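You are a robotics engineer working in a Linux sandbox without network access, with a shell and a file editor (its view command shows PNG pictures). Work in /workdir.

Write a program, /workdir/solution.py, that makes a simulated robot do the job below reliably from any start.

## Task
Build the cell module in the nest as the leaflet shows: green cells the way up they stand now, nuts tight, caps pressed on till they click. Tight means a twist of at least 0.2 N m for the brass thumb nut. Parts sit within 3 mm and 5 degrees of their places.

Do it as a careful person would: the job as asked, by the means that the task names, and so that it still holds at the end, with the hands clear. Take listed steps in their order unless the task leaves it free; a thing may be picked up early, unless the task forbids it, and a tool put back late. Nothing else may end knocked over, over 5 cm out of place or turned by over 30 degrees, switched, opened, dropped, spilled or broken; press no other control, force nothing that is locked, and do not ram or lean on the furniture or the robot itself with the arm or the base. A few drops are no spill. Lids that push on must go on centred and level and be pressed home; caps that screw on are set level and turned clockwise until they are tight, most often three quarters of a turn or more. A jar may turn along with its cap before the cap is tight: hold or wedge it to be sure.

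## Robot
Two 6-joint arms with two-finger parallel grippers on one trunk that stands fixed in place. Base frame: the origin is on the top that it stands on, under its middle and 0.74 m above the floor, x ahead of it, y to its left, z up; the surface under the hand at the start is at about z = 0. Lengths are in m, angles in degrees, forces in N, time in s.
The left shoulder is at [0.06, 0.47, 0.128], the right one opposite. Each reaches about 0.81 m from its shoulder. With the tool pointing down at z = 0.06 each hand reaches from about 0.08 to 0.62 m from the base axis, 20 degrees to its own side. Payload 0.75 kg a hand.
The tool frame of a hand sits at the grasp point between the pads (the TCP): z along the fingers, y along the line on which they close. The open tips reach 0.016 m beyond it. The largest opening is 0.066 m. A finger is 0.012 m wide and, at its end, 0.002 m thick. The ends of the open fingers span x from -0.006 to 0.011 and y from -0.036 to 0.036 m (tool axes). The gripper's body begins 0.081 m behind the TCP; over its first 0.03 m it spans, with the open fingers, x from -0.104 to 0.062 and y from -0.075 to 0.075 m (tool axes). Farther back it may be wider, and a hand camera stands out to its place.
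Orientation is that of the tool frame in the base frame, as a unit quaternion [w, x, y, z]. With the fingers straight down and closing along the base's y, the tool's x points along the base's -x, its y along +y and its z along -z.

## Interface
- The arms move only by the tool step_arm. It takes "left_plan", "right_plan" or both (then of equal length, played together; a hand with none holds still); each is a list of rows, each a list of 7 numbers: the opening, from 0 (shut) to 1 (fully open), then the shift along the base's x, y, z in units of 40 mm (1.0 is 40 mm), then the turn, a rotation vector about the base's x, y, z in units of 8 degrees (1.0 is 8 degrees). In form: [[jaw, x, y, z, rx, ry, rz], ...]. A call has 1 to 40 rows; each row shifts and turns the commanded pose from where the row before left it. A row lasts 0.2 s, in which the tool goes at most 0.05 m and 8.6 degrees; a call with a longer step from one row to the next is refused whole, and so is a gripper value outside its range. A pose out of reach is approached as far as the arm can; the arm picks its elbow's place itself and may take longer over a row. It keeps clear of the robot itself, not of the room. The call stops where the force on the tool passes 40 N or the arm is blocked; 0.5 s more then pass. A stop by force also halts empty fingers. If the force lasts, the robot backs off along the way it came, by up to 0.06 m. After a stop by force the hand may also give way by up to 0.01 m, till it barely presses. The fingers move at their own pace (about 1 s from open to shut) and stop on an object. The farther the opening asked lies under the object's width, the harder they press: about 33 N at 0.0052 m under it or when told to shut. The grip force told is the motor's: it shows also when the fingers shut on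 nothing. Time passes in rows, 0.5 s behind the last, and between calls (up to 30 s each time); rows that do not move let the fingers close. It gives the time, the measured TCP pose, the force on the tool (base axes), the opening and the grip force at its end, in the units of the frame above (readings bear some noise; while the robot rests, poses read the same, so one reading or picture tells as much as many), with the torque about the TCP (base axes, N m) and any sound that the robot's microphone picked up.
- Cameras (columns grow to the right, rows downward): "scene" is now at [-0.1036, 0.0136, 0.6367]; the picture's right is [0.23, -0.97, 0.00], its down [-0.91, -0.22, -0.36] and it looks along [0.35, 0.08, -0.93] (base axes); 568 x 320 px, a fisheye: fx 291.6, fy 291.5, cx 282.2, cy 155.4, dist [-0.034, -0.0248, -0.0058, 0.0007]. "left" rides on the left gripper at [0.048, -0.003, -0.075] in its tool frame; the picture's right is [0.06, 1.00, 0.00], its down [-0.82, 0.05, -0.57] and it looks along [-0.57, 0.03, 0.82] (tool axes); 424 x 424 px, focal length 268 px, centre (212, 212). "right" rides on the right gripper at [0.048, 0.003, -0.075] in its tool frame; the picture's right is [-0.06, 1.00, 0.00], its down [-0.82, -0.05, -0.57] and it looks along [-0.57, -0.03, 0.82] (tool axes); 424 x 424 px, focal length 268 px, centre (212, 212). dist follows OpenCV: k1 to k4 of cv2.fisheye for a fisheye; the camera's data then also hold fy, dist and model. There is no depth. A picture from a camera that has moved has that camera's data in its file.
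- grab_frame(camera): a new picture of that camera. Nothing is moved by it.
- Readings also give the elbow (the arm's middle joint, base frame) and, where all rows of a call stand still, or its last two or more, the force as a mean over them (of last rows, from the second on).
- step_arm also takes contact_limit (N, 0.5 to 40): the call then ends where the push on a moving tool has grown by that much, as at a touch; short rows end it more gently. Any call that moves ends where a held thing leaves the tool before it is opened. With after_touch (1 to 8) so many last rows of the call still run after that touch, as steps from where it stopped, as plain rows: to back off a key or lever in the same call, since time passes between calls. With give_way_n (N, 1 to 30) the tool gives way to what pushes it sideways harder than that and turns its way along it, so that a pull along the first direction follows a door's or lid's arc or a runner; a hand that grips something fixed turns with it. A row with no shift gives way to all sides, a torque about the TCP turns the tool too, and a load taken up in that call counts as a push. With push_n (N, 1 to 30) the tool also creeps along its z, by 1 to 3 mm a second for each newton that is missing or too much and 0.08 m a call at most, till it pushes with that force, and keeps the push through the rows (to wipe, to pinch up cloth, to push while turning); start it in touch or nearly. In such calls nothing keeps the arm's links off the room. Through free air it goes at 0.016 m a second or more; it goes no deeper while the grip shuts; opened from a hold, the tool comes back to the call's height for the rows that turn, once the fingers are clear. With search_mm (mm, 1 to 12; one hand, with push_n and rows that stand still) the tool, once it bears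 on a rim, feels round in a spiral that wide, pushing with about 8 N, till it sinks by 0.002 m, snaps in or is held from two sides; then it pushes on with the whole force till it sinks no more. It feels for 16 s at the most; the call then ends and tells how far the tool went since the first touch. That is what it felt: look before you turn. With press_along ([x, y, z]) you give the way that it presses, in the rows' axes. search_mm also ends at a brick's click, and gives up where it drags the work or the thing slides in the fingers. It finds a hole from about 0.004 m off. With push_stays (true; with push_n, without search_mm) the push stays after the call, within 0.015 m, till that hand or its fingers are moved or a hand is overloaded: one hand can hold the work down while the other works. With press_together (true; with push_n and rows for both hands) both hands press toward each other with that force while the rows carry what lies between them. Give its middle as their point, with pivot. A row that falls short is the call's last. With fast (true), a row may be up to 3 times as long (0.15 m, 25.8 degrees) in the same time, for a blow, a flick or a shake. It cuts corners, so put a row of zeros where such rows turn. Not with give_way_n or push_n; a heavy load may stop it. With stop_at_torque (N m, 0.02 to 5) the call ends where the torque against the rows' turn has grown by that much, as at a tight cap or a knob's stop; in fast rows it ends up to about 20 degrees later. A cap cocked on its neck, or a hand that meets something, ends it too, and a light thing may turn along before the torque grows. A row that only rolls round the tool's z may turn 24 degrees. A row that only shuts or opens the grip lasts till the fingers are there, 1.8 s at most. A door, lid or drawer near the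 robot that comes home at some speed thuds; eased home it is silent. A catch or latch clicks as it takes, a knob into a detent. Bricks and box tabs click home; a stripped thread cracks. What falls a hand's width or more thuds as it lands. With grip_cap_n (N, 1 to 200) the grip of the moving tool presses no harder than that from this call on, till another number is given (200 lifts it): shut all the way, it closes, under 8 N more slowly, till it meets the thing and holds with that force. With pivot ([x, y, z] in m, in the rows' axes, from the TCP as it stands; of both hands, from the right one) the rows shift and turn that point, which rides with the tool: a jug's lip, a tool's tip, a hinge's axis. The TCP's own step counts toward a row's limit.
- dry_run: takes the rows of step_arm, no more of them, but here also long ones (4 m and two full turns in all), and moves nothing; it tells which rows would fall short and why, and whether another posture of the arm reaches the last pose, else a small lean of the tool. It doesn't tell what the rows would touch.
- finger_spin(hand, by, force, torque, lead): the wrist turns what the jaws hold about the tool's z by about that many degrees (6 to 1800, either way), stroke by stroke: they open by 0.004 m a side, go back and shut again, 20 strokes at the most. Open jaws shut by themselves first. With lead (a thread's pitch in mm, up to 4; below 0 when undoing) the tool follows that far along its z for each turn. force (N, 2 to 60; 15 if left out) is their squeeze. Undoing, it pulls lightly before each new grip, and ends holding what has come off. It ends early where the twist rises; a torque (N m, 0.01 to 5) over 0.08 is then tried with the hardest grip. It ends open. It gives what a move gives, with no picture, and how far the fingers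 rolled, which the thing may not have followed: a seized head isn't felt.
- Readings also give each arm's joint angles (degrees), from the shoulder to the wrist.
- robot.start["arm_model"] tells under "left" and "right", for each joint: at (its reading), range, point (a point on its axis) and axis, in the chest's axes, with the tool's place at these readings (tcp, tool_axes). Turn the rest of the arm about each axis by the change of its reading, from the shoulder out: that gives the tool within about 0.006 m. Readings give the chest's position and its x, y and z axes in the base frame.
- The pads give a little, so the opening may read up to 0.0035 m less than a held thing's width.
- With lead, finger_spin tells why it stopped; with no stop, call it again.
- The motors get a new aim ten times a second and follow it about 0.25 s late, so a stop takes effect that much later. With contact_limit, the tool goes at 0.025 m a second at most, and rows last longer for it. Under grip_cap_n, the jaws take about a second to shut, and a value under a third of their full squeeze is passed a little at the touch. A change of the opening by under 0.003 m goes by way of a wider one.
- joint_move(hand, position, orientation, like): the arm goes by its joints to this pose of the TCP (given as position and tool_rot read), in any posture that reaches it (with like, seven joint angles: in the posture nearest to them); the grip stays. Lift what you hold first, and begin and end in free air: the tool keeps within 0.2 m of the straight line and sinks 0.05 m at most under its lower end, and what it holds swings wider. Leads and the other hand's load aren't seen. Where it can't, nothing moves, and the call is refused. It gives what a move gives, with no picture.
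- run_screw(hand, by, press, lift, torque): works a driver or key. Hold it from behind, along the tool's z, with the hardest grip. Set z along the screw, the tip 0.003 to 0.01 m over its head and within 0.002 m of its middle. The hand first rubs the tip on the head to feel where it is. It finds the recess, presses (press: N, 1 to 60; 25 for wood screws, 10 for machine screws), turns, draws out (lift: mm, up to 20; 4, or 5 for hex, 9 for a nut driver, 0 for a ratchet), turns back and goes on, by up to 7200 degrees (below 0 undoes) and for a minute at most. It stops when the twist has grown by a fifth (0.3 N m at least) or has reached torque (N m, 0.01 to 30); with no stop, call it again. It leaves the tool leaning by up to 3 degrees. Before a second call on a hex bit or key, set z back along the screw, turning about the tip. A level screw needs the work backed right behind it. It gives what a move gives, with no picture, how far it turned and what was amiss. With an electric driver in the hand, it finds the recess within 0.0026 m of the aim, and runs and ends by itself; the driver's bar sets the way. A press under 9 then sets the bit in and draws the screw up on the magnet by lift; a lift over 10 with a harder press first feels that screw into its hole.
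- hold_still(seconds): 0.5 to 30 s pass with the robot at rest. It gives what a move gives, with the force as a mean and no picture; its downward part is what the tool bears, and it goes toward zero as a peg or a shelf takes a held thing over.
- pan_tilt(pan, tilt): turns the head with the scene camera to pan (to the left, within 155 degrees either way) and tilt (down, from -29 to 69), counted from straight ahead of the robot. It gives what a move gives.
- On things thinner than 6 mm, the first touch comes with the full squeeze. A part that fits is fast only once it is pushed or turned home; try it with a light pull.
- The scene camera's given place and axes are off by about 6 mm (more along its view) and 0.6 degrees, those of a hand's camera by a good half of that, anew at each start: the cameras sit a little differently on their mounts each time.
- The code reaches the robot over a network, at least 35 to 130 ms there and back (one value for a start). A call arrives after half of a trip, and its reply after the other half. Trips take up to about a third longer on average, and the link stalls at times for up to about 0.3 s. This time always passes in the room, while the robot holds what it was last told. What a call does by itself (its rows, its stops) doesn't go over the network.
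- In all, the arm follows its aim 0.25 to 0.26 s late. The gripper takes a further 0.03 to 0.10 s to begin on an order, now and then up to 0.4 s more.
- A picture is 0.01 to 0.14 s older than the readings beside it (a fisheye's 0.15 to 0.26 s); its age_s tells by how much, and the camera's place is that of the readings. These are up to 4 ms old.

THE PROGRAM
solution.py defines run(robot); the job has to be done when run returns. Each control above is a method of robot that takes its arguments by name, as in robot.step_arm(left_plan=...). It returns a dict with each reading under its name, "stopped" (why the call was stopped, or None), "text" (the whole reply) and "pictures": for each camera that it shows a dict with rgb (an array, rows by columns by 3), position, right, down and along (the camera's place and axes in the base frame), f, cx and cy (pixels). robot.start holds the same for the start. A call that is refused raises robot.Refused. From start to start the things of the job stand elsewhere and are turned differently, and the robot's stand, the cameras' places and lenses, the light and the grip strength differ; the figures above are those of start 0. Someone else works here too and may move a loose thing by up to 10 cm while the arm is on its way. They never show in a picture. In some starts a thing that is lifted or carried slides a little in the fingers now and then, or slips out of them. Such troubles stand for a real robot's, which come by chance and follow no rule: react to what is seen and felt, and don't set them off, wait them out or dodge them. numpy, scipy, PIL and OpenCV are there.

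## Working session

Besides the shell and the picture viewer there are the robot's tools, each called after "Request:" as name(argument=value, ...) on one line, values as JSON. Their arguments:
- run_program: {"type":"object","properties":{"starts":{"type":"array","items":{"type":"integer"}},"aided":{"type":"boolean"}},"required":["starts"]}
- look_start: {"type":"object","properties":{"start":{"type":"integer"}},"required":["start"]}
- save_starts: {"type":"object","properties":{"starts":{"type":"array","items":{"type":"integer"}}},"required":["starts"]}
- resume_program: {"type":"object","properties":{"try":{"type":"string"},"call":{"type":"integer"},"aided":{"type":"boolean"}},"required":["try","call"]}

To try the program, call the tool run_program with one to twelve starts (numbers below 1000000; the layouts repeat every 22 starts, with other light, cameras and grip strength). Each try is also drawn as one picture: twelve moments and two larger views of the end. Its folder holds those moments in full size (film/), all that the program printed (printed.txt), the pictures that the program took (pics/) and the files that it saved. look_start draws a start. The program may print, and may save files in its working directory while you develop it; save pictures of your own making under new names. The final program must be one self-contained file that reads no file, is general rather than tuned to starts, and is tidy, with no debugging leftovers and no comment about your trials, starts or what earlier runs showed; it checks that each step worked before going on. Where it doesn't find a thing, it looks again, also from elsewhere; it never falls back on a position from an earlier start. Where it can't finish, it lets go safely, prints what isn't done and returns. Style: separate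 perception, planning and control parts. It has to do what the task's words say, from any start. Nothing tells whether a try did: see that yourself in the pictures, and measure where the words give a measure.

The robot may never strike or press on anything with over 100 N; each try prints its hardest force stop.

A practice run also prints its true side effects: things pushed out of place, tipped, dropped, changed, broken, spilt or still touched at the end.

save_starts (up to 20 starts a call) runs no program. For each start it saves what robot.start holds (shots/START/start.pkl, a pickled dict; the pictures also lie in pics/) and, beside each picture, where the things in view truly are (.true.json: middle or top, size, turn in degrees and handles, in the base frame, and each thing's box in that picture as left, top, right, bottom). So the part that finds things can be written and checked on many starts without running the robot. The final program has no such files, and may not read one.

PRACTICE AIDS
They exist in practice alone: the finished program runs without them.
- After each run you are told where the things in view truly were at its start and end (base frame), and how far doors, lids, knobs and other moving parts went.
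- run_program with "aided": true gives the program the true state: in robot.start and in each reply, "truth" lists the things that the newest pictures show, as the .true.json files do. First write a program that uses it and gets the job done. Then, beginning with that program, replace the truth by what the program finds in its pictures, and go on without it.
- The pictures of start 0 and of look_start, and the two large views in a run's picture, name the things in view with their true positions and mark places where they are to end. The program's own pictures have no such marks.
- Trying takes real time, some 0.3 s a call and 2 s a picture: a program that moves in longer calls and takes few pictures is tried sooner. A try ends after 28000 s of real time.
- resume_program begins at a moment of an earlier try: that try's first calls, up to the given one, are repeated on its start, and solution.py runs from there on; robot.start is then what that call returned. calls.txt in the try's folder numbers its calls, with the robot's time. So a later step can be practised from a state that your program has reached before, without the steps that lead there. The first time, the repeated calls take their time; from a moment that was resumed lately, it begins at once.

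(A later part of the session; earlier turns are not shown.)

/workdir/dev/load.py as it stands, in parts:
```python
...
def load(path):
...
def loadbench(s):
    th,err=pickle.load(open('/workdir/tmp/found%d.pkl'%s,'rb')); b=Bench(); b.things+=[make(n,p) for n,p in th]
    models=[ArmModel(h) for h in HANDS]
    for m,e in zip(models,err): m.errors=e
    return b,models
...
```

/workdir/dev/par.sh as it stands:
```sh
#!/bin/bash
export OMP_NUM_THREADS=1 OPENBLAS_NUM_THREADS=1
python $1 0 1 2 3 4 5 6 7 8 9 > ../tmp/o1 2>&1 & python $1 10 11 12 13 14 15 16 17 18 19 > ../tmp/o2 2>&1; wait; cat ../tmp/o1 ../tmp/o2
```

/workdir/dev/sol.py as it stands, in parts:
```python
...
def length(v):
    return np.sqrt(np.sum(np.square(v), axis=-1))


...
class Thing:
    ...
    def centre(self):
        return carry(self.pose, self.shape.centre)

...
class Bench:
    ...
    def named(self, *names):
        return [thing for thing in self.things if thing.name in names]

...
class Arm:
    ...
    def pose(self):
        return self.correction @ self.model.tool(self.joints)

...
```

```bash
cd /workdir && cat src/50_control.py src/60_handling.py
```

```text
# ======================================================================================
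# Control: the arms
# ======================================================================================

ROW_SHIFT, ROW_TURN, MOST_ROWS = 40.0, 8.0, 40

# By how much a joint's command must lead it, against friction and sag, to move it forwards or
# backwards. The shoulder's backward lead grows with the tool's distance.
FORWARD_LEAD = np.array([0.1, -0.32, -0.12, 0.15, 0.12, 0.15])
BACKWARD_LEAD = np.array([-0.1, 0, -0.72, -0.15, -0.22, -0.15])
BACKWARD_LEAD_PER_MM = np.array([0, -0.0032, 0, 0, 0, 0])
STANDING_LEAD = np.array([0, -0.8, -0.4, 0, 0, 0])


class Setback(Exception):
    """A step went wrong. The thing named with it, if any, has to be looked for again."""

    def __init__(self, reason, thing=None):
        super().__init__(reason)
        self.thing = thing


class Load:
    """A thing in the fingers: its pose in the tool's frame, and the opening that holds it."""

    def __init__(self, thing, in_hand, opening):
        self.thing, self.in_hand, self.opening = thing, in_hand, opening


class Arm:
    """One arm. It is told true tool poses, and turns them into commands for its soft joints."""

    def __init__(self, rig, hand):
        self.rig, self.hand, self.model = rig, hand, ArmModel(hand)
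        self.read(rig.robot.start)
        self.command, self.command_known, self.jaw, self.load = self.joints, False, 1.0, None
        self.model.mount = inverse(self.model.nominal(self.joints)) @ camera_pose(rig.robot.start["pictures"][hand])
        self.correction = np.eye(4)

    def read(self, reply):
        """Takes the readings; the joint angles are sharpened with the finer tool position."""
        joints = np.delete(reply[self.hand + "_joint angles"], 2)
        axes = Rotation.from_quat(np.roll(reply[self.hand + "_tool_rot"], -1)).as_matrix()
        tool = frame(1000 * np.array(reply[self.hand + "_position"]), axes)
        weights = np.array([10, 10, 10, 30, 30, 30.0])
        rows = np.vstack([self.model.jacobian(joints) * weights[:, None], 35 * np.eye(6)])
        misses = np.append(step_between(self.model.nominal(joints), tool) * weights, np.zeros(6))
        self.joints = joints + np.linalg.lstsq(rows, misses, rcond=None)[0]
        self.opening = 1000 * reply[self.hand + "_width"]
        self.twist = reply[self.hand + "_torque"][2]

    @property
    def pose(self):
        return self.correction @ self.model.tool(self.joints)

    def joints_for(self, pose):
        return self.model.joints(inverse(self.correction) @ pose)

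    def points(self, opening=None):
        """Points on the hand and on its load, in the tool's frame."""
        points = hand_points(opening or max(self.opening, self.jaw * FULL_OPENING))
        if self.load:
            return np.vstack([points, carry(self.load.in_hand, self.load.thing.shape.points)])
        return points

    def call(self, control, **arguments):
        """Calls the robot, and keeps track of the load."""
        reply = self.rig.call(control, **arguments)
        if self.load:
            thing = self.load.thing
            thing.pose = self.pose @ self.load.in_hand
            if self.opening < self.load.opening / 3 or "left the tool" in (reply["stopped"] or ""):
                self.load, self.command, self.command_known = None, self.joints, False
                raise Setback(f"the {thing.name} slipped out of the fingers", thing)
        return reply

    def swing(self, joints):
        """Lets the robot find its own way to these joint angles; the command is then known exactly."""
        target = self.model.nominal(joints)
        quaternion = np.roll(Rotation.from_matrix(target[:3, :3]).as_quat(), 1)
        self.call("joint_move", hand=self.hand, position=(target[:3, 3] / 1000).tolist(),
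                  orientation=quaternion.tolist(), like=np.insert(joints, 2, 0).tolist())
        self.command, self.command_known = joints, True

    def collect(self):
        """In free air, makes sure of the command again after a stop."""
        if not self.command_known:
            self.swing(self.joints + STANDING_LEAD)

    @property
    def rolled(self):
        """How far the hand is turned clockwise from the middle of its range."""
        return -self.model.side * self.joints[5]

    def run(self, commands, **options):
        """One row for each command. After a stop, the command lies where the tool got to."""
        if np.isnan(commands).any():
            raise Setback("a pose is out of reach")
        for first in range(0, len(commands), MOST_ROWS):
            batch = np.array([self.command, *commands[first:first + MOST_ROWS]])
            aims = [self.model.nominal(command) for command in batch]
            steps = [step_between(a, b) / np.repeat([ROW_SHIFT, ROW_TURN], 3) for a, b in zip(aims, aims[1:])]
            plan = {self.hand + "_plan": [[self.jaw, *step.tolist()] for step in steps]}
            reply = self.call("step_arm", **plan, **options)
            self.command = batch[-1]
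            if "out of reach" in reply["text"]:
                self.command, self.command_known = self.joints + STANDING_LEAD, False
                raise Setback("the arm fell short")
            if "push_n" in options:
                self.command, self.command_known = self.joints, False
            elif reply["stopped"]:
                between = np.vstack([np.linspace(a, b, 30) for a, b in zip(batch, batch[1:])])
                here = self.model.nominal(self.joints)
                self.command = min(between, key=lambda command: length(step_between(here, self.model.nominal(command))))
                self.command_known = False
            if reply["stopped"]:
                break
        return reply

    def lead_for(self, start, end, lead):
        """The lead that takes the joints from start to end, given the lead that they have."""
        travel, radius = end - start, length(self.model.nominal(end)[:2, 3] - self.model.shoulder[:2])
        usual = np.where(travel > 0, FORWARD_LEAD, BACKWARD_LEAD + radius * BACKWARD_LEAD_PER_MM)
        least = np.where(travel > 0, np.maximum(lead, usual), np.minimum(lead, usual))
        wanted = least + 0.7 * ramp(np.abs(travel), 0.2, 0.8) * (usual - least)
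        return lead + ramp(np.abs(travel), 0.02, 0.08) * (wanted - lead)

    def follow(self, legs, **options):
        """Follows legs of joint angles."""
        joints, lead, commands = self.joints, np.clip(self.command - self.joints, -2.2, 1.0), []
        for leg in legs:
            wanted = self.lead_for(joints, leg[-1], lead)
            shares = ramp(np.arange(1, len(leg) + 1), 0, min(2, len(leg) / 2))
            commands += list(leg + lead + shares[:, None] * (wanted - lead))
            joints, lead = leg[-1], wanted
        rows = [self.command]
        for command in commands:
            step = step_between(self.model.nominal(rows[-1]), self.model.nominal(command))
            count = np.nanmax([1, length(step[:3]) / (1.15 * ROW_SHIFT), length(step[3:]) / ROW_TURN])
            rows += list(np.linspace(rows[-1], command, math.ceil(count) + 1)[1:])
        return self.run(rows[1:], **options)

    def glide(self, pose, stride=14.0, **options):
        """Goes to a pose in a straight line, by so many millimetres a row."""
        start = self.pose
        step = step_between(start, pose)
        count = max(2, math.ceil(max(length(step[:3]) / stride, length(step[3:]) / LEG_TURN)))
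        leg = self.joints_for(np.array([nudged(start, step * k / count) for k in range(1, count + 1)]))
        return self.follow([leg[:max(1, np.isfinite(leg).all(1).sum())]], **options)

    def roll(self, angle, stride, **options):
        """Turns the hand clockwise, by so many degrees a row, with the last joint alone."""
        last = -self.model.side * angle * np.eye(6)[5]
        return self.run(np.linspace(self.command, self.command + last, math.ceil(abs(angle) / stride) + 1)[1:], **options)

    def set_fingers(self, opening):
        self.jaw = min(1.0, opening / FULL_OPENING)
        return self.run([self.command])

    def look(self):
        picture = self.rig.robot.grab_frame(camera=self.hand)["pictures"][self.hand]
        return View(picture, self.rig.bodies(self), self.model, self.joints, self.opening)


class Rig:
    """The robot: both arms and the head."""

    def __init__(self, robot):
        self.robot, self.heard = robot, ""
        self.arms = [Arm(self, hand) for hand in HANDS]
        self.models = [arm.model for arm in self.arms]

    def call(self, control, **arguments):
        try:
            reply = getattr(self.robot, control)(**arguments)
        except self.robot.Refused as refusal:
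            raise Setback(f"the robot refused a move ({refusal})") from refusal
        self.heard += reply.get("heard") or ""
        for arm in self.arms:
            arm.read(reply)
        return reply

    def other(self, arm):
        return self.arms[1 - self.arms.index(arm)]

    def look(self, pan, tilt):
        self.call("pan_tilt", pan=pan, tilt=tilt)
        self.call("hold_still", seconds=0.5)
        return View(self.robot.grab_frame(camera="scene")["pictures"]["scene"], self.bodies())

    def bodies(self, but=None):
        return [part for arm in self.arms if arm is not but for part in arm.model.body(arm.joints, arm.opening)]


# ======================================================================================
# Control: handling things
# ======================================================================================

PARKED = (260, 470, 260, 0, 0, 0)
TOUCH = 16
NUT_OPENING, STROKE, MOST_STROKES = 37.0, 316.0, 16
CLICK = "snap"

# The twist that is read at a tight nut: 0.2 N m, a margin, and the friction of the wrist.
TIGHT = 0.42


def mirrored(side, x, y, z, heading, pitch, roll):
    return frame((x, side * y, z), tool_axes(side * heading, pitch, side * roll))


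class Handler:
    """Takes things up, carries them and puts them down, and checks each step in the pictures."""

    def __init__(self, rig, bench):
        self.rig, self.bench, self.aim = rig, bench, None

    def shun_last_aim(self):
        if self.aim:
            model, pose = self.aim
            model.shunned.append(pose)
        self.aim = None

    def surroundings(self, arm):
        return self.bench.without(arm.load and arm.load.thing)

    def go(self, arm, pose):
        """Takes an arm through free air to a pose."""
        arm.collect()
        arm.correction = np.eye(4)
        legs = plan_way(arm.model, arm.joints, arm.joints_for(pose), Terrain(self.surroundings(arm)), arm.points())
        if legs is None:
            raise Setback("there is no free way for the arm")
        if arm.follow(legs)["stopped"]:
            raise Setback("the arm was stopped on its way")

    def park(self, arm):
        parked = mirrored(arm.model.side, *PARKED)
        if length(step_between(arm.pose, parked)) > 30:
            self.go(arm, parked)

    def travel(self, arm, pose):
        """The same as go, once the other arm is out of the way."""
        self.park(self.rig.other(arm))
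        self.aim = arm.model, pose
        self.go(arm, pose)

    def hover(self, arm, pose, opening=None):
        return hovering(pose, arm.points(opening), Terrain(self.surroundings(arm), pose[:3, 3]))

    def rise(self, arm):
        arm.glide(self.hover(arm, arm.pose))
        arm.collect()

    def free(self, arm):
        """Empties a hand, whatever it was doing, and takes it up into free air."""
        if not arm.load and arm.jaw == 0:
            arm.set_fingers(arm.opening + 10)
        if Terrain(self.surroundings(arm), arm.pose[:3, 3]).clearance(arm.pose, arm.points(), BODY_MARGIN) < 12:
            self.rise(arm)
        if arm.load:
            resting = plan_rest(arm.load, self.surroundings(arm), arm.model)
            if resting is None:
                raise Setback(f"there is no room to put the {arm.load.thing.name} down")
            self.set_down(arm, *resting)

    def pick(self, move):
        arm, thing = self.rig.arms[move.arm], move.thing
        thing.pose = move.start
        arm.jaw = min(1.0, (move.opening + 10) / FULL_OPENING)
        above = self.hover(arm, thing.pose @ move.grip, move.opening)
        height = above[2, 3] - (thing.pose @ move.grip)[2, 3]
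        self.travel(arm, shifted(above, -0.6 * height * above[:3, 2] * (1, 1, 0)))
        self.confirm(arm, thing)
        grasp = thing.pose @ move.grip
        arm.jaw = move.opening / FULL_OPENING
        for up, stride in ((height, 14), (min(height - 10, 24), 14), (5, 10), (0, 10)):
            if arm.glide(shifted(grasp, Z * up), stride)["stopped"]:
                raise Setback(f"the hand met something on its way to the {thing.name}", thing)
        if not self.pinch(arm, move.width, move.opening):
            arm.glide(shifted(grasp, 3 * (thing.pose[:3, 2] if move.width == 2 * POST_RADIUS else Z)))
            if not self.pinch(arm, move.width, move.opening):
                raise Setback(f"the fingers missed the {thing.name}", thing)
        offset = inverse(arm.pose) @ grasp
        in_hand = frame(offset[:3, 3] * (1, 0, 1), turn(turn_vector(offset[:3, :3]) * Y)) @ inverse(move.grip)
        arm.load, self.rig.heard = Load(thing, in_hand, arm.opening), ""
        self.rise(arm)
        return arm

    def confirm(self, arm, thing):
        """Looks whether a loose thing and its neighbours are where they are thought to be."""
        views = [arm.look()]
        if not self.bench.confirm(thing, views):
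            raise Setback(f"the {thing.name} is not where it was", thing)
        self.bench.forget_vanished(views)
        if self.bench.lost:
            raise Setback("things on the bench have moved")
        return views

    @staticmethod
    def pinch(arm, width, opening):
        """Shuts the fingers. If they do not stop at the width, they are opened again."""
        arm.set_fingers(0)
        holding = abs(arm.opening + 1.2 - width) < 3.2 and arm.opening > 0.6
        if not holding:
            arm.set_fingers(opening)
        return holding

    def look_at_module(self, arm):
        view = arm.look()
        self.bench.find_module(view)
        arm.correction = view.tool @ inverse(arm.model.tool(arm.joints))
        return view

    def sight(self, arm):
        """Looks at the thing in the hand and at the module below it."""
        load = arm.load
        load.in_hand, share = self.bench.find_held(self.look_at_module(arm), load.thing, load.in_hand)
        return share

    def bring(self, arm, pose, stride=14.0, **options):
        """Glides until the load has a pose."""
        return arm.glide(pose @ inverse(arm.load.in_hand), stride, **options)

    def lower(self, arm, pose):
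        """Lowers the load gently towards a pose, as far as it will go."""
        for again in range(4):
            height = arm.pose[2, 3]
            self.bring(arm, pose, 3, contact_limit=TOUCH)
            if arm.load.thing.pose[2, 3] < pose[2, 3] + 3 or (again and height - arm.pose[2, 3] < 1):
                break

    def let_go(self, arm, opening):
        arm.load = None
        arm.set_fingers(opening)
        self.rise(arm)

    def set_down(self, arm, pose, opening):
        """Puts the load down on the bench."""
        thing = arm.load.thing
        self.travel(arm, self.hover(arm, pose @ inverse(arm.load.in_hand)))
        self.sight(arm)
        for up in (14, 5):
            self.bring(arm, shifted(pose, Z * up))
        self.lower(arm, shifted(pose, -Z))
        self.let_go(arm, opening)
        thing.pose = pose
        self.confirm(arm, thing)

    def line_up(self, arm, goal, mouth):
        """Brings the load to just above its mouth, in line with the goal."""
        self.bring(arm, shifted(goal(), Z * (mouth + 14)))
        if self.sight(arm) < 0.2:
            raise Setback(f"the {arm.load.thing.name} has shifted in the fingers")
        for up in (8, 5.5, 4):
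            self.bring(arm, shifted(goal(), Z * (mouth + up)))
            if length(step_between(goal(), arm.load.thing.pose)[:2]) < 0.8:
                break

    def insert(self, arm, move, seat):
        """Lowers the load into its seat and lets it go there."""
        thing = arm.load.thing

        def goal():
            return like_pose(thing, seat.goal(self.bench), move.end)

        self.travel(arm, self.hover(arm, shifted(goal(), Z * seat.mouth) @ inverse(arm.load.in_hand)))
        self.sight(arm)
        for _ in range(4):
            self.line_up(arm, goal, seat.mouth)
            self.lower(arm, shifted(goal(), Z * (seat.release - 2)))
            self.sight(arm)
            miss = step_between(goal(), thing.pose)
            if CLICK in self.rig.heard or (miss[2] < seat.release + 4.2 and length(miss[:2]) < 7):
                self.let_go(arm, move.release)
                return self.check(arm, thing, seat)
            arm.glide(shifted(arm.pose, Z * (seat.mouth + 20 - miss[2])))
            arm.collect()
        raise Setback(f"the {thing.name} does not go into its seat")

    def check(self, arm, thing, seat):
        """Looks whether a thing sits in its seat."""
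        view, goal = self.look_at_module(arm), like_pose(thing, seat.goal(self.bench), thing.pose)
        score = self.bench.find_over(thing, goal, seat.mouth + 3, [view.between_fingers()], [view.fingers])
        if score < 0.27 or not seat.holds(self.bench, thing):
            raise Setback(f"the {thing.name} does not sit in its seat", thing)

    def reach_over(self, thing, opening):
        """Takes a hand, pointing straight down, to above a thing."""
        number, pose = plan_reach(thing.pose[:3, 3] + 25 * Z, self.rig.models)
        arm = self.rig.arms[number]
        arm.jaw = opening / FULL_OPENING
        self.travel(arm, self.hover(arm, pose))
        return arm

    def tighten(self, nut, seat):
        """Runs a nut down its stud, stroke by stroke, until it bears the twist."""
        arm = self.reach_over(nut, NUT_OPENING)
        for _ in range(MOST_STROKES):
            arm.collect()
            arm.roll(-STROKE / 2 - arm.rolled, 22)
            self.check(arm, nut, seat)
            grip = frame(nut.pose[:3, 3] + Z * (HUB_TOP + TIP), turn_onto(arm.pose[:3, 2], -Z) @ arm.pose[:3, :3])
            for _ in range(3):
                if length(step_between(arm.pose, grip)[:3] * (1, 1, 0.5)) > 0.8:
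                    arm.glide(grip)
            if not self.pinch(arm, 2 * NUT_RADIUS, NUT_OPENING):
                raise Setback("the fingers missed the nut", nut)
            tight = arm.roll(STROKE, 8, stop_at_torque=0.3)["stopped"] and self.wind_up(arm)
            if tight and nut.pose[2, 3] - seat.goal(self.bench)[2, 3] < 6:
                self.let_go(arm, NUT_OPENING)
                return self.check(arm, nut, seat)
            if tight:
                arm.roll(-STROKE / 2 - arm.rolled, 8)
            arm.set_fingers(NUT_OPENING)
        raise Setback("the nut does not come tight", nut)

    @staticmethod
    def wind_up(arm):
        """Turns the hand on by small steps. Tells whether the twist rose to that of a tight nut."""
        for _ in range(12):
            if arm.twist < TIGHT and arm.rolled < STROKE / 2 + 8:
                arm.roll(2.5, 2.5)
        return arm.twist >= TIGHT

    def press(self, cap, seat):
        """Presses on a cap with the shut fingertips until it clicks."""
        arm = self.reach_over(cap, 40)
        self.check(arm, cap, seat)
        top = frame(cap.pose[:3, 3] + CAP_TOP * Z, arm.pose[:3, :3]) @ frame((-PAD_X, 0, -TIP))
        arm.set_fingers(0)
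        for up in (16, 7, 3):
            arm.glide(shifted(top, Z * up))
        for force in (14, 20, 27):
            if CLICK not in self.rig.heard:
                arm.run([arm.command] * 8, push_n=force, press_along=[0, 0, -1])
        self.rise(arm)
        arm.set_fingers(40)
        self.check(arm, cap, seat)
        if CLICK not in self.rig.heard:
            raise Setback(f"the {cap.name} does not click", cap)
```

```bash
cd /workdir && cat src/70_job.py dev/trace.py build.py; cd dev && python ../build.py lib 2>&1 | tail -2; (bash par.sh f2.py > ../tmp/f2.out 2>&1 &)
```

```text
# ======================================================================================
# Control: looking for things
# ======================================================================================

# Where the left hand looks from: x, y, z, heading, pitch and roll. The right hand mirrors it.
SURVEY = np.array([(220, 120, 270, 0, -30, 0), (240, 200, 190, -35, 5, 25), (340, 160, 160, -70, 25, -20),
                   (260, 130, 200, -95, 10, 20), (140, 200, 220, -90, -30, 0), (70, 190, 220, -100, -5, 0),
                   (130, 130, 230, -175, 0, 0), (220, 360, 270, -120, -30, 0), (380, 280, 270, -170, -30, 0),
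                   (380, 40, 270, -170, -30, 0), (460, 200, 270, 90, -30, 0), (380, 440, 270, 150, -30, 0),
                   (400, 400, 270, 30, -10, 0)])
SURVEY_CHANGES = ((-30, -30, -30, 25, 10, 0), (20, 30, -20, -25, 10, 0), (0, 0, 0, 0, 0, 0))
HEAD_POSES = ((0, 62), (15, 56), (-15, 68))
FLOORS = (0, 18, 36, 54, 72)


class Scout:
    """Takes the cameras round the bench to find the things."""

    def __init__(self, rig, bench, handler):
        self.rig, self.bench, self.handler = rig, bench, handler
        self.survey_changes = itertools.cycle(SURVEY_CHANGES)
        self.headings = itertools.count(0, 37)

    def tour(self, arm, stations):
        """Looks from some stations high over the bench, of which nothing need be known."""
        views = []
        for station in stations:
            arm.swing(arm.model.joints(mirrored(arm.model.side, *station)))
            arm.set_fingers(FULL_OPENING)
            views.append(arm.look())
        arm.swing(arm.model.joints(mirrored(arm.model.side, *PARKED)))
        return views

    def survey(self, head_pose):
        """Finds the nest, calibrates the arms, and takes stock of the bench."""
        rig, bench = self.rig, self.bench
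        for arm in rig.arms:
            self.tour(arm, [])
        overview = rig.look(*head_pose)
        if not bench.find_nest(overview):
            raise Setback("the nest is not in sight")
        views = [view for arm in rig.arms for view in self.tour(arm, SURVEY)]
        if bench.calibrate(overview, views, rig.models) < 0.48:
            raise Setback("the hand cameras do not agree with the head camera")
        bench.find_leaflet([overview, *views])
        bench.take_stock([overview, *views])
        bench.recalibrate(views, rig.models)
        bench.note_way_up(views)

    def look_from(self, number, pose):
        arm = self.rig.arms[number]
        arm.jaw = 1.0
        self.handler.travel(arm, pose)
        return arm.look()

    def look_round(self, place, distance):
        """Views of a place from four sides, which differ from one time to the next."""
        first = next(self.headings)
        looks = [plan_look(place, sights_round(first + heading, distance), self.bench.things, self.rig.models)
                 for heading in range(0, 360, 90)]
        return [self.look_from(*look) for look in sorted(filter(None, looks), key=lambda look: look[0])]

    def take_stock(self, views, area=BENCH):
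        self.bench.forget_vanished(views)
        for floor in FLOORS:
            self.bench.take_stock(views, area, floor)

    def look_everywhere(self):
        views, stations = [], SURVEY + next(self.survey_changes)
        for number, model in enumerate(self.rig.models):
            poses = [mirrored(model.side, *station) for station in stations]
            views += [self.look_from(number, pose) for pose in poses if model.reaches(pose)]
        self.take_stock(views)

    def search(self, lost, seat):
        """Looks for a lost thing round its last place, and then farther and farther off."""
        bench, goal = self.bench, seat.goal(self.bench)
        at_seat = lost.name == seat.name and length((lost.pose - goal)[:2, 3]) < 20
        place = goal[:3, 3] if at_seat else lost.centre * (1, 1, 0) + 20 * Z
        for distance in (240, 330):
            if lost.name in bench.missing():
                views = self.look_round(place, distance)
                if at_seat and bench.find_over(lost, like_pose(lost, goal, lost.pose), seat.mouth + 3, views) > STOCK[lost.name][1]:
                    bench.add(lost)
                self.take_stock(views, Chart(place[:2] - 0.7 * distance, place[:2] + 0.7 * distance, 2.0))
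        if lost.name in bench.missing():
            self.look_everywhere()

    def inspect(self, thing):
        """Looks at the ends of a cell or cap, the upper one first, until it is sure which is which."""
        outwards = sorted((thing.pose[:3, 2], -thing.pose[:3, 2]), key=lambda outward: -outward[2])
        for outward in outwards:
            if thing in self.bench.unsure and outward[2] > -0.5:
                end = thing.centre + outward * thing.shape.centre[2]
                if look := plan_look(end, sights_of_end(outward), self.bench.things, self.rig.models):
                    views = [self.look_from(*look)]
                    if not self.bench.confirm(thing, views):
                        raise Setback(f"the {thing.name} is not where it was", thing)
                    self.bench.tell_ends(thing, views)


# ======================================================================================
# Control: the job
# ======================================================================================

MOST_STEPS = 20


class Builder:
    """Fills the seats in their order. Each step starts from what is known of the bench, so after
    a setback the next step simply takes up the job as it then stands."""

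    def __init__(self, robot):
        self.rig, self.bench = Rig(robot), Bench()
        self.handler = Handler(self.rig, self.bench)
        self.scout = Scout(self.rig, self.bench, self.handler)
        self.trouble = None

    def attempt(self, action, *arguments):
        """Tells whether an action went through without a setback."""
        try:
            action(*arguments)
            return True
        except Setback as setback:
            self.trouble = setback
            self.handler.shun_last_aim()
            if setback.thing in self.bench.things:
                self.bench.forget(setback.thing)
            return False

    def step(self, seat):
        """Does the next thing that a seat needs."""
        bench, handler = self.bench, self.handler
        for arm in self.rig.arms:
            handler.free(arm)
        while bench.lost:
            self.scout.search(bench.lost.pop(), seat)
        if not bench.loose(seat.name):
            self.scout.look_everywhere()
        for part in bench.loose(seat.name):
            self.scout.inspect(part)
            if seat.holds(bench, part):
                return self.fasten(part, seat)
        self.carry(seat)

    def carry(self, seat):
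        parts = self.bench.loose(seat.name)
        if not parts:
            raise Setback(f"the {seat.name} cannot be found")
        move = plan_for_seat(self.bench, seat, self.rig.models)
        if move is None:
            raise Setback(f"there is no way to grip the {seat.name}", parts[0])
        arm = self.handler.pick(move)
        if move.final:
            self.handler.insert(arm, move, seat)
        else:
            self.handler.set_down(arm, move.end, move.release)

    def fasten(self, part, seat):
        if seat.name == "nut":
            self.handler.tighten(part, seat)
        if seat.name.endswith("cap") and CLICK not in self.rig.heard:
            self.handler.press(part, seat)
        part.pose = seat.goal(self.bench)
        self.bench.module.append(part)
        for model in self.rig.models:
            model.shunned.clear()

    def build(self):
        module, steps = self.bench.module, [0] * len(SEATS)
        if not any(self.attempt(self.scout.survey, head_pose) for head_pose in HEAD_POSES):
            return
        if self.bench.missing():
            self.attempt(self.scout.look_everywhere)
        while len(module) < len(SEATS) and steps[len(module)] < MOST_STEPS:
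            steps[len(module)] += 1
            self.attempt(self.step, SEATS[len(module)])

    def withdraw(self):
        """Lets go of everything and takes the hands clear."""
        for arm in self.rig.arms:
            self.handler.free(arm)
            self.handler.park(arm)


def run(robot):
    builder = Builder(robot)
    builder.build()
    trouble, undone = builder.trouble, [seat.name for seat in SEATS[len(builder.bench.module):]]
    if not any(builder.attempt(builder.withdraw) for _ in range(3)):
        print(f"The hands could not be taken clear: {builder.trouble}.")
    print(f"Not fitted: {', '.join(undone)}. Last trouble: {trouble}." if undone else "The module is built.")
import pickle, time, os, traceback, base64, zlib
np.set_printoptions(precision=2, suppress=True, linewidth=200)
_LOG=open('log.txt','w'); _T0=time.process_time()
def log(*a):
    print('[%d]'%Recorder.n,*a,file=_LOG,flush=True)
class Recorder:
    n=0; truth=[]
    def __init__(s, robot):
        s._r = robot; s.start = robot.start; s.Refused = robot.Refused; s._f = open('rec.pkl', 'wb'); s._put(('start', {}, s._strip(robot.start)))
    def _strip(s,r):
        r=dict(r)
        if 'pictures' in r: r['pictures']={c:{k:v for k,v in p.items() if k!='rgb'} for c,p in r['pictures'].items()}
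        return r
    def _put(s, x): pickle.dump(x, s._f); s._f.flush()
    def __getattr__(s, name):
        def f(**kw):
            try: r = getattr(s._r, name)(**kw)
            except s.Refused as e: Recorder.n+=REFUSED_COUNTS; s._put((name, kw, str(e))); log('REFUSED',name,e); raise
            Recorder.n += 1; s._put((name, kw, s._strip(r))); Recorder.last=r
            if r.get('truth'): Recorder.truth=r['truth']
            if name!='grab_frame':
                head=r['text'].split('clock:')[0].strip(); extra=[l for l in r['text'].split('clock:')[-1].split('\n')[1:] if not l.startswith(('left_','right_','chest','head','left joints','right joints'))]
                if r['stopped'] or head not in('','taken') or extra: log('  >>',name,str(r['stopped'])[:75] if name=='step_arm' and len(extra)==1 and not head and r['stopped'] else (head,extra))
            return r
        return f
REFUSED_COUNTS=0
def state(b):
    th=b.bench.things[len(STANDS):]
    return dict(n=Recorder.n,things=[(t.name,{k:v for k,v in vars(t).items() if k not in('name','shape')}) for t in th],module=[th.index(t) for t in b.bench.module],unsure=[i for i,t in enumerate(th) if t in b.bench.unsure],lost=[(t.name,t.pose) for t in b.bench.lost],heard=b.rig.heard,
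        arms=[dict(errors=a.model.errors,mount=a.model.mount,command=a.command,jaw=a.jaw,correction=a.correction,joints=a.joints,opening=a.opening,known=a.command_known,load=a.load and (th.index(a.load.thing),a.load.in_hand,a.load.opening)) for a in b.rig.arms])
def checkpoint(b,tag=''):
    pickle.dump(state(b),open('cp%d.pkl'%Recorder.n,'wb')); log('CHECKPOINT',tag,'cpu %.0f'%(time.process_time()-_T0))
def restore(b,st):
    Recorder.n=st['n']; th=[]
    for n,d in st['things']: t=make(n,d['pose']); vars(t).update(d); th.append(t)
    b.bench.things+=th; m=st['module']; b.bench.module+=[th[k] for k in (m.values() if isinstance(m,dict) else m)]
    b.bench.unsure={th[k] for k in st.get('unsure',[])}; b.bench.lost=[make(*x) for x in st.get('lost',[])]; b.rig.heard=st.get('heard','')
    for a,d in zip(b.rig.arms,st['arms']):
        a.model.errors=d['errors']; a.model.mount=d['mount']; a.command=d['command']; a.jaw=d['jaw']; a.correction=d['correction']; a.command_known=False
        if d.get('load'): a.load=Load(th[d['load'][0]],*d['load'][1:])
def bgr(v,g=0.8): return (np.clip(v.image[...,::-1]*0.62,0,1)**g*255).astype(np.uint8)
def snap(tag,v,things,scene=()):
    S=2; im=cv2.resize(bgr(v),None,fx=S,fy=S,interpolation=cv2.INTER_CUBIC)
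    c,_=cv2.findContours(cv2.resize((~v.clear).astype(np.uint8),None,fx=S,fy=S,interpolation=cv2.INTER_NEAREST),cv2.RETR_LIST,cv2.CHAIN_APPROX_SIMPLE); cv2.drawContours(im,c,-1,(255,255,0),1)
    if things:
        t,px,n=v.edges_in_sight(edge_table(things,True),Obstacles([*things,*scene])); m,s=v.find_edges(px,n,t[:,HUE].astype(int),2)
        for p,a,b in zip(px,m,s): cv2.circle(im,tuple(np.round((p+.5)*S-.5).astype(int).tolist()),1,(255,0,255) if abs(a)<1 and b>.02 else (0,0,255),-1)
    cv2.imwrite('o%04d_%s.jpg'%(Recorder.n,tag),im[::-1,::-1] if v.model else im,[cv2.IMWRITE_JPEG_QUALITY,88])
def P(p): return '%s %s'%(p[:3,3].round(1),turn_vector(p[:3,:3]).round(1))

def wrap(cls,name):
    def deco(f):
        orig=getattr(cls,name) if isinstance(cls,type) else cls[name]
        g=lambda *a,**k: f(orig,*a,**k)
        if isinstance(cls,type): setattr(cls,name,g)
        else: cls[name]=g
        return f
    return deco
CUR=dict(goal=None)
@wrap(globals(),'plan_move')
def _(orig,bench,things,goal,*a,**k):
    m=orig(bench,things,goal,*a,**k)
    if m is None: log('PLAN NONE',things[0].name,[P(t.pose) for t in things])
    else: log('PLAN',m.thing.name,HANDS[m.arm],'cost %.2f'%m.cost,'final' if m.final else 'via '+P(m.end),P(m.start),'lean %.0f %.0f'%tuple(angle_between((p@m.grip)[:3,2],-Z) for p in(m.start,m.end)),'grip',P(m.grip),'open %.0f %.0f'%(m.opening,m.release))
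    return m
@wrap(globals(),'like_pose')
def _(orig,*a):
    CUR['goal']=orig(*a); return CUR['goal']
def off(arm): return step_between(CUR['goal'],arm.load.thing.pose) if CUR['goal'] is not None and arm.load else None
LAST={}
@wrap(Arm,'look')
def _(orig,s):
    LAST['view']=orig(s); return LAST['view']
@wrap(Arm,'read')
def _(orig,s,r):
    s.force=np.array(r[s.hand+'_wrist_force']); return orig(s,r)
@wrap(globals(),'credibility')
def _(orig,views,things,scene):
    sc=orig(views,things,scene); LAST['score']=sc.max()
    for t,x in zip(things,sc): t.score=x
    return sc
@wrap(Handler,'sight')
def _(orig,s,arm):
    g0=arm.load.in_hand; share=orig(s,arm); t=arm.load.thing; v=LAST['view']
    snap('sight',v.between_fingers(),[t,*s.bench.named('nest','rest'),*s.bench.module],[v.fingers,*s.bench.things])
    log('  sight %.2f'%share,'moved',step_between(g0,arm.load.in_hand),'slack',v.slack[:3],'off',off(arm)); return share
@wrap(Handler,'bring')
def _(orig,s,arm,*a,**k):
    r=orig(s,arm,*a,**k); log('    bring',off(arm),arm.force); return r
@wrap(Handler,'set_down')
def _(orig,s,arm,pose,opening):
    CUR['goal']=pose; log('  set_down',P(pose)); return orig(s,arm,pose,opening)
@wrap(Bench,'confirm')
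def _(orig,s,t,views):
    p=t.pose; ok=orig(s,t,views); snap('confirm',views[-1],[t],s.things); log('  confirm',t.name,ok,'%.2f'%t.score,step_between(p,t.pose)); return ok
@wrap(Bench,'find_over')
def _(orig,s,t,goal,hi,views,hiding=()):
    sc=orig(s,t,goal,hi,views,hiding); snap('over',views[-1],[t],[*s.things,*hiding]); m=t.corners-t.at(like_pose(t,goal,t.pose)).corners
    log('  over',t.name,'%.2f'%sc,step_between(goal,t.pose),'side %.1f up %.1f ptp %.1f'%(length(m[:,:2]).max(),m[:,2].mean(),np.ptp(m[:,2])),'slack',views[-1].slack[:3]); return sc
@wrap(Bench,'tell_ends')
def _(orig,s,t,views):
    m=end_marks(views,t,s.without(t)); r=orig(s,t,views); log('  ENDS',t.name,*m,'turned' if r else '','unsure' if t in s.unsure else '',P(t.pose)); return r
@wrap(Bench,'forget')
def _(orig,s,t):
    log('  FORGET',t.name,P(t.pose)); return orig(s,t)
@wrap(Bench,'add')
def _(orig,s,t):
    if Recorder.n>90 or t.tilt>15: log('  found',t.name,'%.2f'%getattr(t,'score',-1),P(t.pose),'tilt %.0f'%t.tilt)
    return orig(s,t)
@wrap(Arm,'roll')
def _(orig,s,a,stride,**k):
    q=s.rolled; r=orig(s,a,stride,**k)
    if a>0: log('    rolled %.1f to %.1f twist %.2f'%(s.rolled-q,s.rolled,s.twist),'%.1f'%s.opening,s.force)
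    return r
@wrap(Arm,'set_fingers')
def _(orig,s,o):
    r=orig(s,o)
    if o==0: log('    shut %.1f'%s.opening,s.force)
    return r
@wrap(Scout,'look_everywhere')
def _(orig,s):
    log('EVERYWHERE',s.bench.missing()); orig(s); log('  missing',s.bench.missing())
@wrap(Setback,'__init__')
def _(orig,s,*a):
    log('SETBACK',a[0]); orig(s,*a)
@wrap(Builder,'step')
def _(orig,s,seat):
    if len(s.bench.module)>=UPTO or Recorder.n>MAXCALLS: raise KeyboardInterrupt
    checkpoint(s,'%d %s t=%.0f'%(len(s.bench.module),seat.name,Recorder.last.get('clock',0) if hasattr(Recorder,'last') else 0)); return orig(s,seat)
@wrap(Builder,'__init__')
def _(orig,s,robot):
    if robot.start['clock']>1:
        eye=dict(position=[0,0,0],right=[1,0,0],down=[0,1,0],along=[0,0,1]); robot.start={**robot.start,'pictures':{h:eye for h in HANDS}}
    orig(s,robot); LAST['builder']=s
    if robot.start['clock']>1:
        j=np.concatenate([np.delete(robot.start[h+'_joint angles'],2) for h in HANDS])
        restore(s,min(STATES,key=lambda st:np.abs(np.concatenate([a['joints'] for a in st['arms']])-j).sum())); s.scout.survey=lambda pose:None
UPTO=99; MAXCALLS=2200
_run=run
def run(robot):
    try: _run(Recorder(robot))
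    except KeyboardInterrupt: print('cut short at',len(LAST['builder'].bench.module))
    except Exception: log(traceback.format_exc()); print(traceback.format_exc()[-600:])
    checkpoint(LAST['builder'],'end')
import sys,glob,base64,zlib,pickle
parts=[open(f).read() for f in sorted(glob.glob('/workdir/src/[0-9]*.py'))]
src=''.join(parts).rstrip()+'\n'
open('/workdir/dev/sol.py','w').write(src)
extra=''.join('\n\n'+open('/workdir/dev/'+f).read() for f in sys.argv[1:] if f.endswith('.py'))
cp=[open(f,'rb').read() for f in sys.argv[1:] if f.endswith('.pkl')]
if extra: extra+='\nSTATES=[pickle.loads(s) for s in pickle.loads(zlib.decompress(base64.b64decode(%r)))]\n'%base64.b64encode(zlib.compress(pickle.dumps(cp)))
extra+=''.join(a+'\n' for a in sys.argv[1:] if '=' in a)
if 'lib' not in sys.argv: open('/workdir/solution.py','w').write(src+extra)
```

```bash
cd /workdir/dev && cat f2.py k2.py load.py; sleep 420; cat ../tmp/o1 ../tmp/o2
```

```text
from load import *
import sol
_c=sol.credibility
def cred(v,th,sc):
    r=_c(v,th,sc)
    for t,x in zip(th,r): t.score=x
    return r
sol.credibility=cred
TN={'carrier':'carrier','plate':'plate','cell':'green','copper bar':'copper','aluminium bar':'alumin'}
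for s in map(int,sys.argv[1:]):
    rig,views,truth=load(s); t=time.time(); b=Bench(); models=[a.model for a in rig.arms]
    ok=b.find_nest(views[0]); out=[]
    out.append('cal %.2f'%b.calibrate(views[0],views[1:],models))
    b.find_leaflet(views)
    b.take_stock(views); e0=[m.errors.copy() for m in models]
    b.recalibrate(views[1:],models)
    b.note_way_up(views[1:]); out.append(str(b.flat_end_up))
    for x in list(b.unsure): b.tell_ends(x,views[1:])
    for name,(n,_) in STOCK.items():
        f=b.named(name); txt='%s %.2f'%(name[:4],min([x.score for x in f],default=0))
        if len(f)<n: txt+=' FEW%d'%len(f)
        if name in TN and f:
            T=np.array([u['centre'] for u in truth if TN[name] in u['name']])*1000
            c=np.array([carry(x.pose,(x.shape.corners.min(0)+x.shape.corners.max(0))/2) for x in f[:n]])
            e=length(c[:,None]-T).min(1).max()
            if e>11: txt+=' ERR%.0f'%e
        if name.endswith(('bar','cap')) and f and f[0].tilt>5: txt+=' t%.0f'%f[0].tilt
        out.append(txt)
    print(s,'%.0fs'%(time.time()-t),'; '.join(out),flush=True)
    pickle.dump(([(k.name,k.pose) for k in b.things[3:]],[m.errors for m in models]),open('../tmp/found%d.pkl'%s,'wb'))
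from load import *
import sol
_c=sol.credibility
def cred(v,th,sc):
    r=_c(v,th,sc)
    if th[0].name==NAME and length(th[0].centre[:2]-C[:2])<15:
        print(len(v),'views',' | '.join('%.2f t%.0f z%.1f'%(x,t.tilt,t.corners[:,2].min()) for x,t in sorted(zip(r,th),key=lambda e:-e[0])[:7]),' FIRST %.2f t%.0f z%.1f'%(r[0],th[0].tilt,th[0].corners[:,2].min()))
    return r
sol.credibility=cred
NAME='nut'
for nm,C,a,z in (('025_start19',(85,-20,7),0,85),('025_start19',(85,-20,7),488,497),('022_start36',None,635,652),('025_start15',(213,-168,7),0,85)):
    r=Run(nm); b=r.state(max(86,z),after=True); vs=views_of(r,a,z,b)
    if C is None: print([ (t.centre.round(),t.tilt) for t in b.bench.loose('nut')]); C=max(b.bench.loose('nut'),key=lambda t:t.tilt).centre if b.bench.loose('nut') else None
    C=np.array(C,float); known=[t for t in b.bench.things if not(t.name=='nut' and length(t.centre[:2]-C[:2])<15)]
    f=recognise(Finder(vs,Chart(C[:2]-60,C[:2]+60,2.)),'nut',known,.3); print(nm,[(t.centre.round(1),round(t.tilt)) for t in f])
from dbg import *
import glob
def records(path):
    out=[]
    with open(path+'/rec.pkl','rb') as f:
        while True:
            try: n,k,r=pickle.load(f)
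            except EOFError: break
            if isinstance(r,dict):
                for p in r.get('pictures',{}).values(): p['rgb']=cv2.imdecode(np.frombuffer(p.pop('png'),np.uint8),1)
            out.append((n,k,r))
    return out
class Dummy: pass
def survey_dir(s): return glob.glob('/workdir/runs/00[89]_start%d'%s)[0]
def load(path):
    if isinstance(path,int): path=survey_dir(path)
    rec=records(path); d=Dummy(); d.start=rec[0][2]; rig=Rig(d); views=[]; truth=[]
    for n,k,r in rec:
        if not isinstance(r,dict): continue
        for t in r.get('truth') or []:
            truth=[u for u in truth if not(u['name']==t['name'] and ('green' not in t['name'] or np.hypot(*np.subtract(u['centre'],t['centre'])[:2])<0.008))]+[t]
        if n=='grab_frame':
            c=k['camera']; p=r['pictures'][c]
            if c=='scene': v=View(p,rig.bodies())
            else: a=rig.arms[HANDS.index(c)]; v=View(p,rig.bodies(a),a.model,a.joints,a.opening)
            v.cam=c; v.rgb=p['rgb']; v.arm_joints={h:a.joints for h,a in zip(HANDS,rig.arms)}; views.append(v)
        elif 'clock' in r:
            for a in rig.arms: a.read(r)
    return rig,views,truth
def loadcal(s):
    rig,views,truth=load(s)
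    fx,err=pickle.load(open('/workdir/tmp/cal%d.pkl'%s,'rb'))
    for h,a in zip(HANDS,rig.arms): a.model.errors=err[h]
    for v in views: v.update()
    return rig,views,truth,{k:make(k,p) for k,p in fx.items()}
def quickcal(rig,views,fx):
    things=list(fx.values()); rest=fx['rest']; alld=[]
    for hand,arm in zip(HANDS,rig.arms):
        hv=[v for v in views[:21] if v.cam==hand]
        order=[v for v in hv if len(v.edges_in_sight(edge_table([rest]),Obstacles([]))[1])>25]
        adjust(order,[sliding(rest,.1,.1)],[],(60,50,40,30,20,15,10,7,5,3),models=[arm.model]); alld+=order
    r=adjust(alld,[sliding(t,5,1) for t in things],things,(4,3,3,2,2),models=[a.model for a in rig.arms])
    for v in views: v.update()
    return r
def onplane(v,o,a,b,ar,br,S=4,grid=10,g=0.6,lab=20):
    """picture on plane o+a*u+b*w, u in ar (to the right), w in br (downwards)"""
    n,m=int((ar[1]-ar[0])*S),int((br[1]-br[0])*S); o2=o+a*ar[0]+b*br[0]
    H=v.matrix@inverse(v.pose)[:3]@np.array([[*a/S,0],[*b/S,0],[*o2,1]]).T
    im=cv2.warpPerspective(bgr(v,g),H,(n,m),flags=cv2.INTER_CUBIC|cv2.WARP_INVERSE_MAP); ov=im.copy()
    for u in range(int(np.ceil(ar[0]/grid)*grid),int(ar[1]),grid):
        x=int(round((u-ar[0])*S)); cv2.line(ov,(x,0),(x,m),(0,255,255) if u else (0,0,255),1)
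        if u%lab==0: cv2.putText(im,str(u),(x+1,m-3),0,.35,(0,0,255),1)
    for w in range(int(np.ceil(br[0]/grid)*grid),int(br[1]),grid):
        y=int(round((w-br[0])*S)); cv2.line(ov,(0,y),(n,y),(0,255,255) if w else (0,0,255),1)
        if w%lab==0: cv2.putText(im,str(w),(1,y-1),0,.35,(0,0,255),1)
    return cv2.addWeighted(im,.75,ov,.25,0)
def loadbench(s):
    th,err=pickle.load(open('/workdir/tmp/found%d.pkl'%s,'rb')); b=Bench(); b.things+=[make(n,p) for n,p in th]
    models=[ArmModel(h) for h in HANDS]
    for m,e in zip(models,err): m.errors=e
    return b,models
class Run:
    def __init__(s,name):
        s.dir='/workdir/runs/'+name; s.rec=[]
        with open(s.dir+'/rec.pkl','rb') as f:
            while True:
                try: s.rec.append(pickle.load(f))
                except EOFError: break
        s.rec=[r for r in s.rec if isinstance(r[2],dict)]
        s.cps=sorted(int(os.path.basename(f)[2:-4]) for f in glob.glob(s.dir+'/cp*.pkl'))
        s.base=0 if 'pictures' in s.rec[0][2] and s.rec[0][2]['clock']<0.5 else s.cps[0]
    def state(s,n,after=False):
        k=min(c for c in s.cps if c>=n) if after else max([c for c in s.cps if c<=n],default=s.cps[0])
        st=pickle.load(open(s.dir+'/cp%d.pkl'%k,'rb')); d=Dummy()
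        eye=dict(position=[0,0,0],right=[1,0,0],down=[0,1,0],along=[0,0,1])
        d.start={**[r[2] for r in s.rec[:n-s.base+1] if 'clock' in r[2]][-1],'pictures':{h:eye for h in HANDS}}
        b=Builder(d); th=[]
        for nm,dd in st['things']: t=make(nm,dd['pose']); vars(t).update(dd); th.append(t)
        b.bench.things+=th
        b.bench.module={i:th[k] for i,k in st['module'].items()} if isinstance(st['module'],dict) else [th[k] for k in st['module']]
        for a,dd in zip(b.rig.arms,st['arms']): a.model.errors=dd['errors']; a.model.mount=dd['mount']
        return b
    def view(s,n,b=None):
        b=b or s.state(n); name,k,r=s.rec[n-s.base]; c=k['camera']; p=dict(r['pictures'][c])
        last=[r[2] for r in s.rec[:n-s.base+1] if 'clock' in r[2]][-1]
        for a in b.rig.arms: a.read(last)
        num=sum(1 for r in s.rec[:n-s.base+1] if r[0]=='grab_frame')
        files=sorted((f for f in glob.glob(s.dir+'/pics/*.png') if not os.path.basename(f).startswith('000')),key=lambda f:int(os.path.basename(f).split('_')[0]))
        p['rgb']=cv2.imread(files[num-1])[...,::-1]; assert c in files[num-1]
        if c=='scene': v=View(p,b.rig.bodies())
        else: a=b.rig.arms[HANDS.index(c)]; v=View(p,b.rig.bodies(a),a.model,a.joints,a.opening); v.arm=a
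        v.cam=c; v.rgb=p['rgb']; return v
    def grabs(s): return [i+s.base for i,r in enumerate(s.rec) if r[0]=='grab_frame']
import os
def cheapview(d):
    v=View.__new__(View); v.image=cv2.GaussianBlur(d['rgb'].astype(np.float32),(0,0),.7)/d['scale']; v.size=np.array([424,424]); v.valid=np.ones((424,424),bool)
    v.matrix=d['matrix']; v.pose=v.unsettled=d['pose']; v.eye=v.pose[:3,3]; v.tool=v.pose@inverse(d['mount']); v.tints={}; v.model=True; v.opening=d['opening']
    v.fingers=Thing('fingers',fingers_shape(round(v.opening)),v.tool); v.clear=v.valid&~v.silhouette([v.fingers],3); return v
def cheapbench(th):
    b=Bench(); b.things+=[make(*t) for t in th]; return b
def crop(v,c,half,things=(),size=300,scene=()):
    p=v.project(np.array(c,float)); s=max(8,half*v.matrix[0,0]/length(v.eye-c)); k=size/(2*s)
    M=np.array([[k,0,size/2-k*p[0]],[0,k,size/2-k*p[1]]]); im=cv2.warpAffine(bgr(v),M,(size,size),flags=cv2.INTER_CUBIC)
    if len(things):
        t,px,n=v.edges_in_sight(edge_table(things,length(v.eye-c)<CLOSE_BY),Obstacles([*scene])); m,st=v.find_edges(px,n,t[:,HUE].astype(int),2)
        for q,a,b in zip(px,m,st): cv2.circle(im,tuple(np.round(M@[*q,1]).astype(int).tolist()),1,(255,0,255) if abs(a)<1 and b>.02 else (0,0,255),-1)
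    return np.ascontiguousarray(im[::-1,::-1]) if v.model else im
def views_of(r,a,b,st=None):
    st=st or r.state(b); return [r.view(n,st) for n in r.grabs() if a<=n<=b]
0 92s cal 0.84; True; rack 0.44; carr 0.74; plat 0.86; cell 0.65; nut 0.68; red  0.75; copp 0.86 t9; alum 0.79 t8; blac 0.84
1 85s cal 0.83; True; rack 0.42; carr 0.93; plat 0.87; cell 0.64; nut 0.73; red  0.69; copp 0.85; alum 0.85 t9; blac 0.81
2 72s cal 0.81; True; rack 0.46; carr 0.81; plat 0.81; cell 0.71; nut 0.70; red  0.70; copp 0.82; alum 0.80; blac 0.89
3 89s cal 0.82; True; rack 0.42; carr 0.85; plat 0.86; cell 0.47; nut 0.76; red  0.71; copp 0.85; alum 0.88 t12; blac 0.80
4 71s cal 0.74; True; rack 0.39; carr 0.87; plat 0.95; cell 0.64; nut 0.68; red  0.64; copp 0.73 t12; alum 0.86; blac 0.82 t89
10 111s cal 0.86; True; rack 0.45; carr 0.70; plat 0.82; cell 0.66; nut 0.60; red  0.68; copp 0.81 t7; alum 0.71; blac 0.80
11 88s cal 0.78; True; rack 0.51; carr 0.77; plat 0.83; cell 0.37 ERR16; nut 0.70; red  0.60; copp 0.81 t13; alum 0.81; blac 0.75
12 72s cal 0.87; True; rack 0.44; carr 0.91; plat 0.75; cell 0.51; nut 0.75; red  0.65; copp 0.83 t19; alum 0.84; blac 0.71
13 86s cal 0.78; True; rack 0.52; carr 0.90; plat 0.96; cell 0.67; nut 0.61; red  0.72; copp 0.85 t14; alum 0.84; blac 0.78
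```

```bash
cd /workdir/dev && sleep 400; cat ../tmp/o1 ../tmp/o2 | grep -vE "^(0|1|2|3|4|10|11|12|13) "; cat > k4.py <<'E'
from load import *
for s in map(int,sys.argv[1:]):
    rig,views,truth=load(s); b,models=loadbench(s)
    T=np.array([u['centre'] for u in truth if 'green' in u['name']])*1000
    print(s,len(T))
    for c in b.named('cell'):
        d=length(c.centre-T); print('  ',c.centre.round(1),'tilt %.0f'%c.tilt,'z %.1f'%c.pose[2,3],'err',(c.centre-T[d.argmin()]).round(1))
E
python k4.py 11
```

```text
5 72s cal 0.79; True; rack 0.37; carr 0.81; plat 0.72; cell 0.60; nut 0.61; red  0.58; copp 0.74; alum 0.58 t11; blac 0.66
6 73s cal 0.92; True; rack 0.41; carr 0.82; plat 0.87; cell 0.65; nut 0.71; red  0.73; copp 0.77; alum 0.88 t7; blac 0.72 t89
7 61s cal 0.77; True; rack 0.39; carr 0.76; plat 0.84; cell 0.34; nut 0.69; red  0.69; copp 0.63 t51; alum 0.82 t10; blac 0.82
8 65s cal 0.81; True; rack 0.47; carr 0.66; plat 0.88; cell 0.50; nut 0.57; red  0.61; copp 0.84 t26; alum 0.70; blac 0.83
9 64s cal 0.81; True; rack 0.42; carr 0.77; plat 0.71; cell 0.64; nut 0.70; red  0.68; copp 0.76 t7; alum 0.76; blac 0.80
14 68s cal 0.81; True; rack 0.41; carr 0.76; plat 0.76; cell 0.65; nut 0.64; red  0.72 t140; copp 0.81 t22; alum 0.81; blac 0.80
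15 73s cal 0.72; True; rack 0.45; carr 0.77; plat 0.87; cell 0.61; nut 0.80; red  0.75; copp 0.82 t37; alum 0.81; blac 0.61
16 79s cal 0.91; True; rack 0.58; carr 0.80; plat 0.88; cell 0.73; nut 0.66; red  0.66; copp 0.83 t12; alum 0.85; blac 0.86
17 69s cal 0.79; True; rack 0.59; carr 0.82; plat 0.87; cell 0.70; nut 0.68; red  0.64; copp 0.81; alum 0.75 t109; blac 0.83
18 58s cal 0.89; True; rack 0.36; carr 0.84; plat 0.90; cell 0.30 ERR13; nut 0.73; red  0.70; copp 0.85; alum 0.82; blac 0.72
19 62s cal 0.70; True; rack 0.41; carr 0.69; plat 0.74; cell 0.50; nut 0.59; red  0.72; copp 0.87; alum 0.67; blac 0.75
11 12
   [ 96.5 291.3  32.5] tilt 0 z 0.0 err [-7.5  3.3 -0.5]
   [132.1 -31.8  32.5] tilt 0 z 0.0 err [-6.9  3.2 -0.5]
   [104.3 210.1  32.5] tilt 0 z -0.0 err [-7.7  3.1 -0.5]
   [113.4 159.7  32.5] tilt 0 z 0.0 err [-6.6  2.7 -0.5]
   [216.7 407.   32.5] tilt 0 z 0.0 err [-8.3  3.  -0.5]
   [458.  124.8  32.5] tilt 0 z -0.0 err [-7.   4.8 -0.5]
   [384.8 117.6  32.5] tilt 0 z 0.0 err [-7.2  4.6 -0.5]
   [318.5 337.9  32.5] tilt 0 z 0.0 err [-8.5  3.9 -0.5]
   [323.8 396.2  32.5] tilt 0 z -0.0 err [-8.2  4.2 -0.5]
   [230.3  92.9  32.5] tilt 0 z 0.0 err [-6.7  3.9 -0.5]
   [380.2 188.5  32.5] tilt 0 z 0.0 err [-6.8  4.5 -0.5]
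   [316.2 388.4  32.5] tilt 0 z -0.0 err [-15.8  -3.6  -0.5]
```

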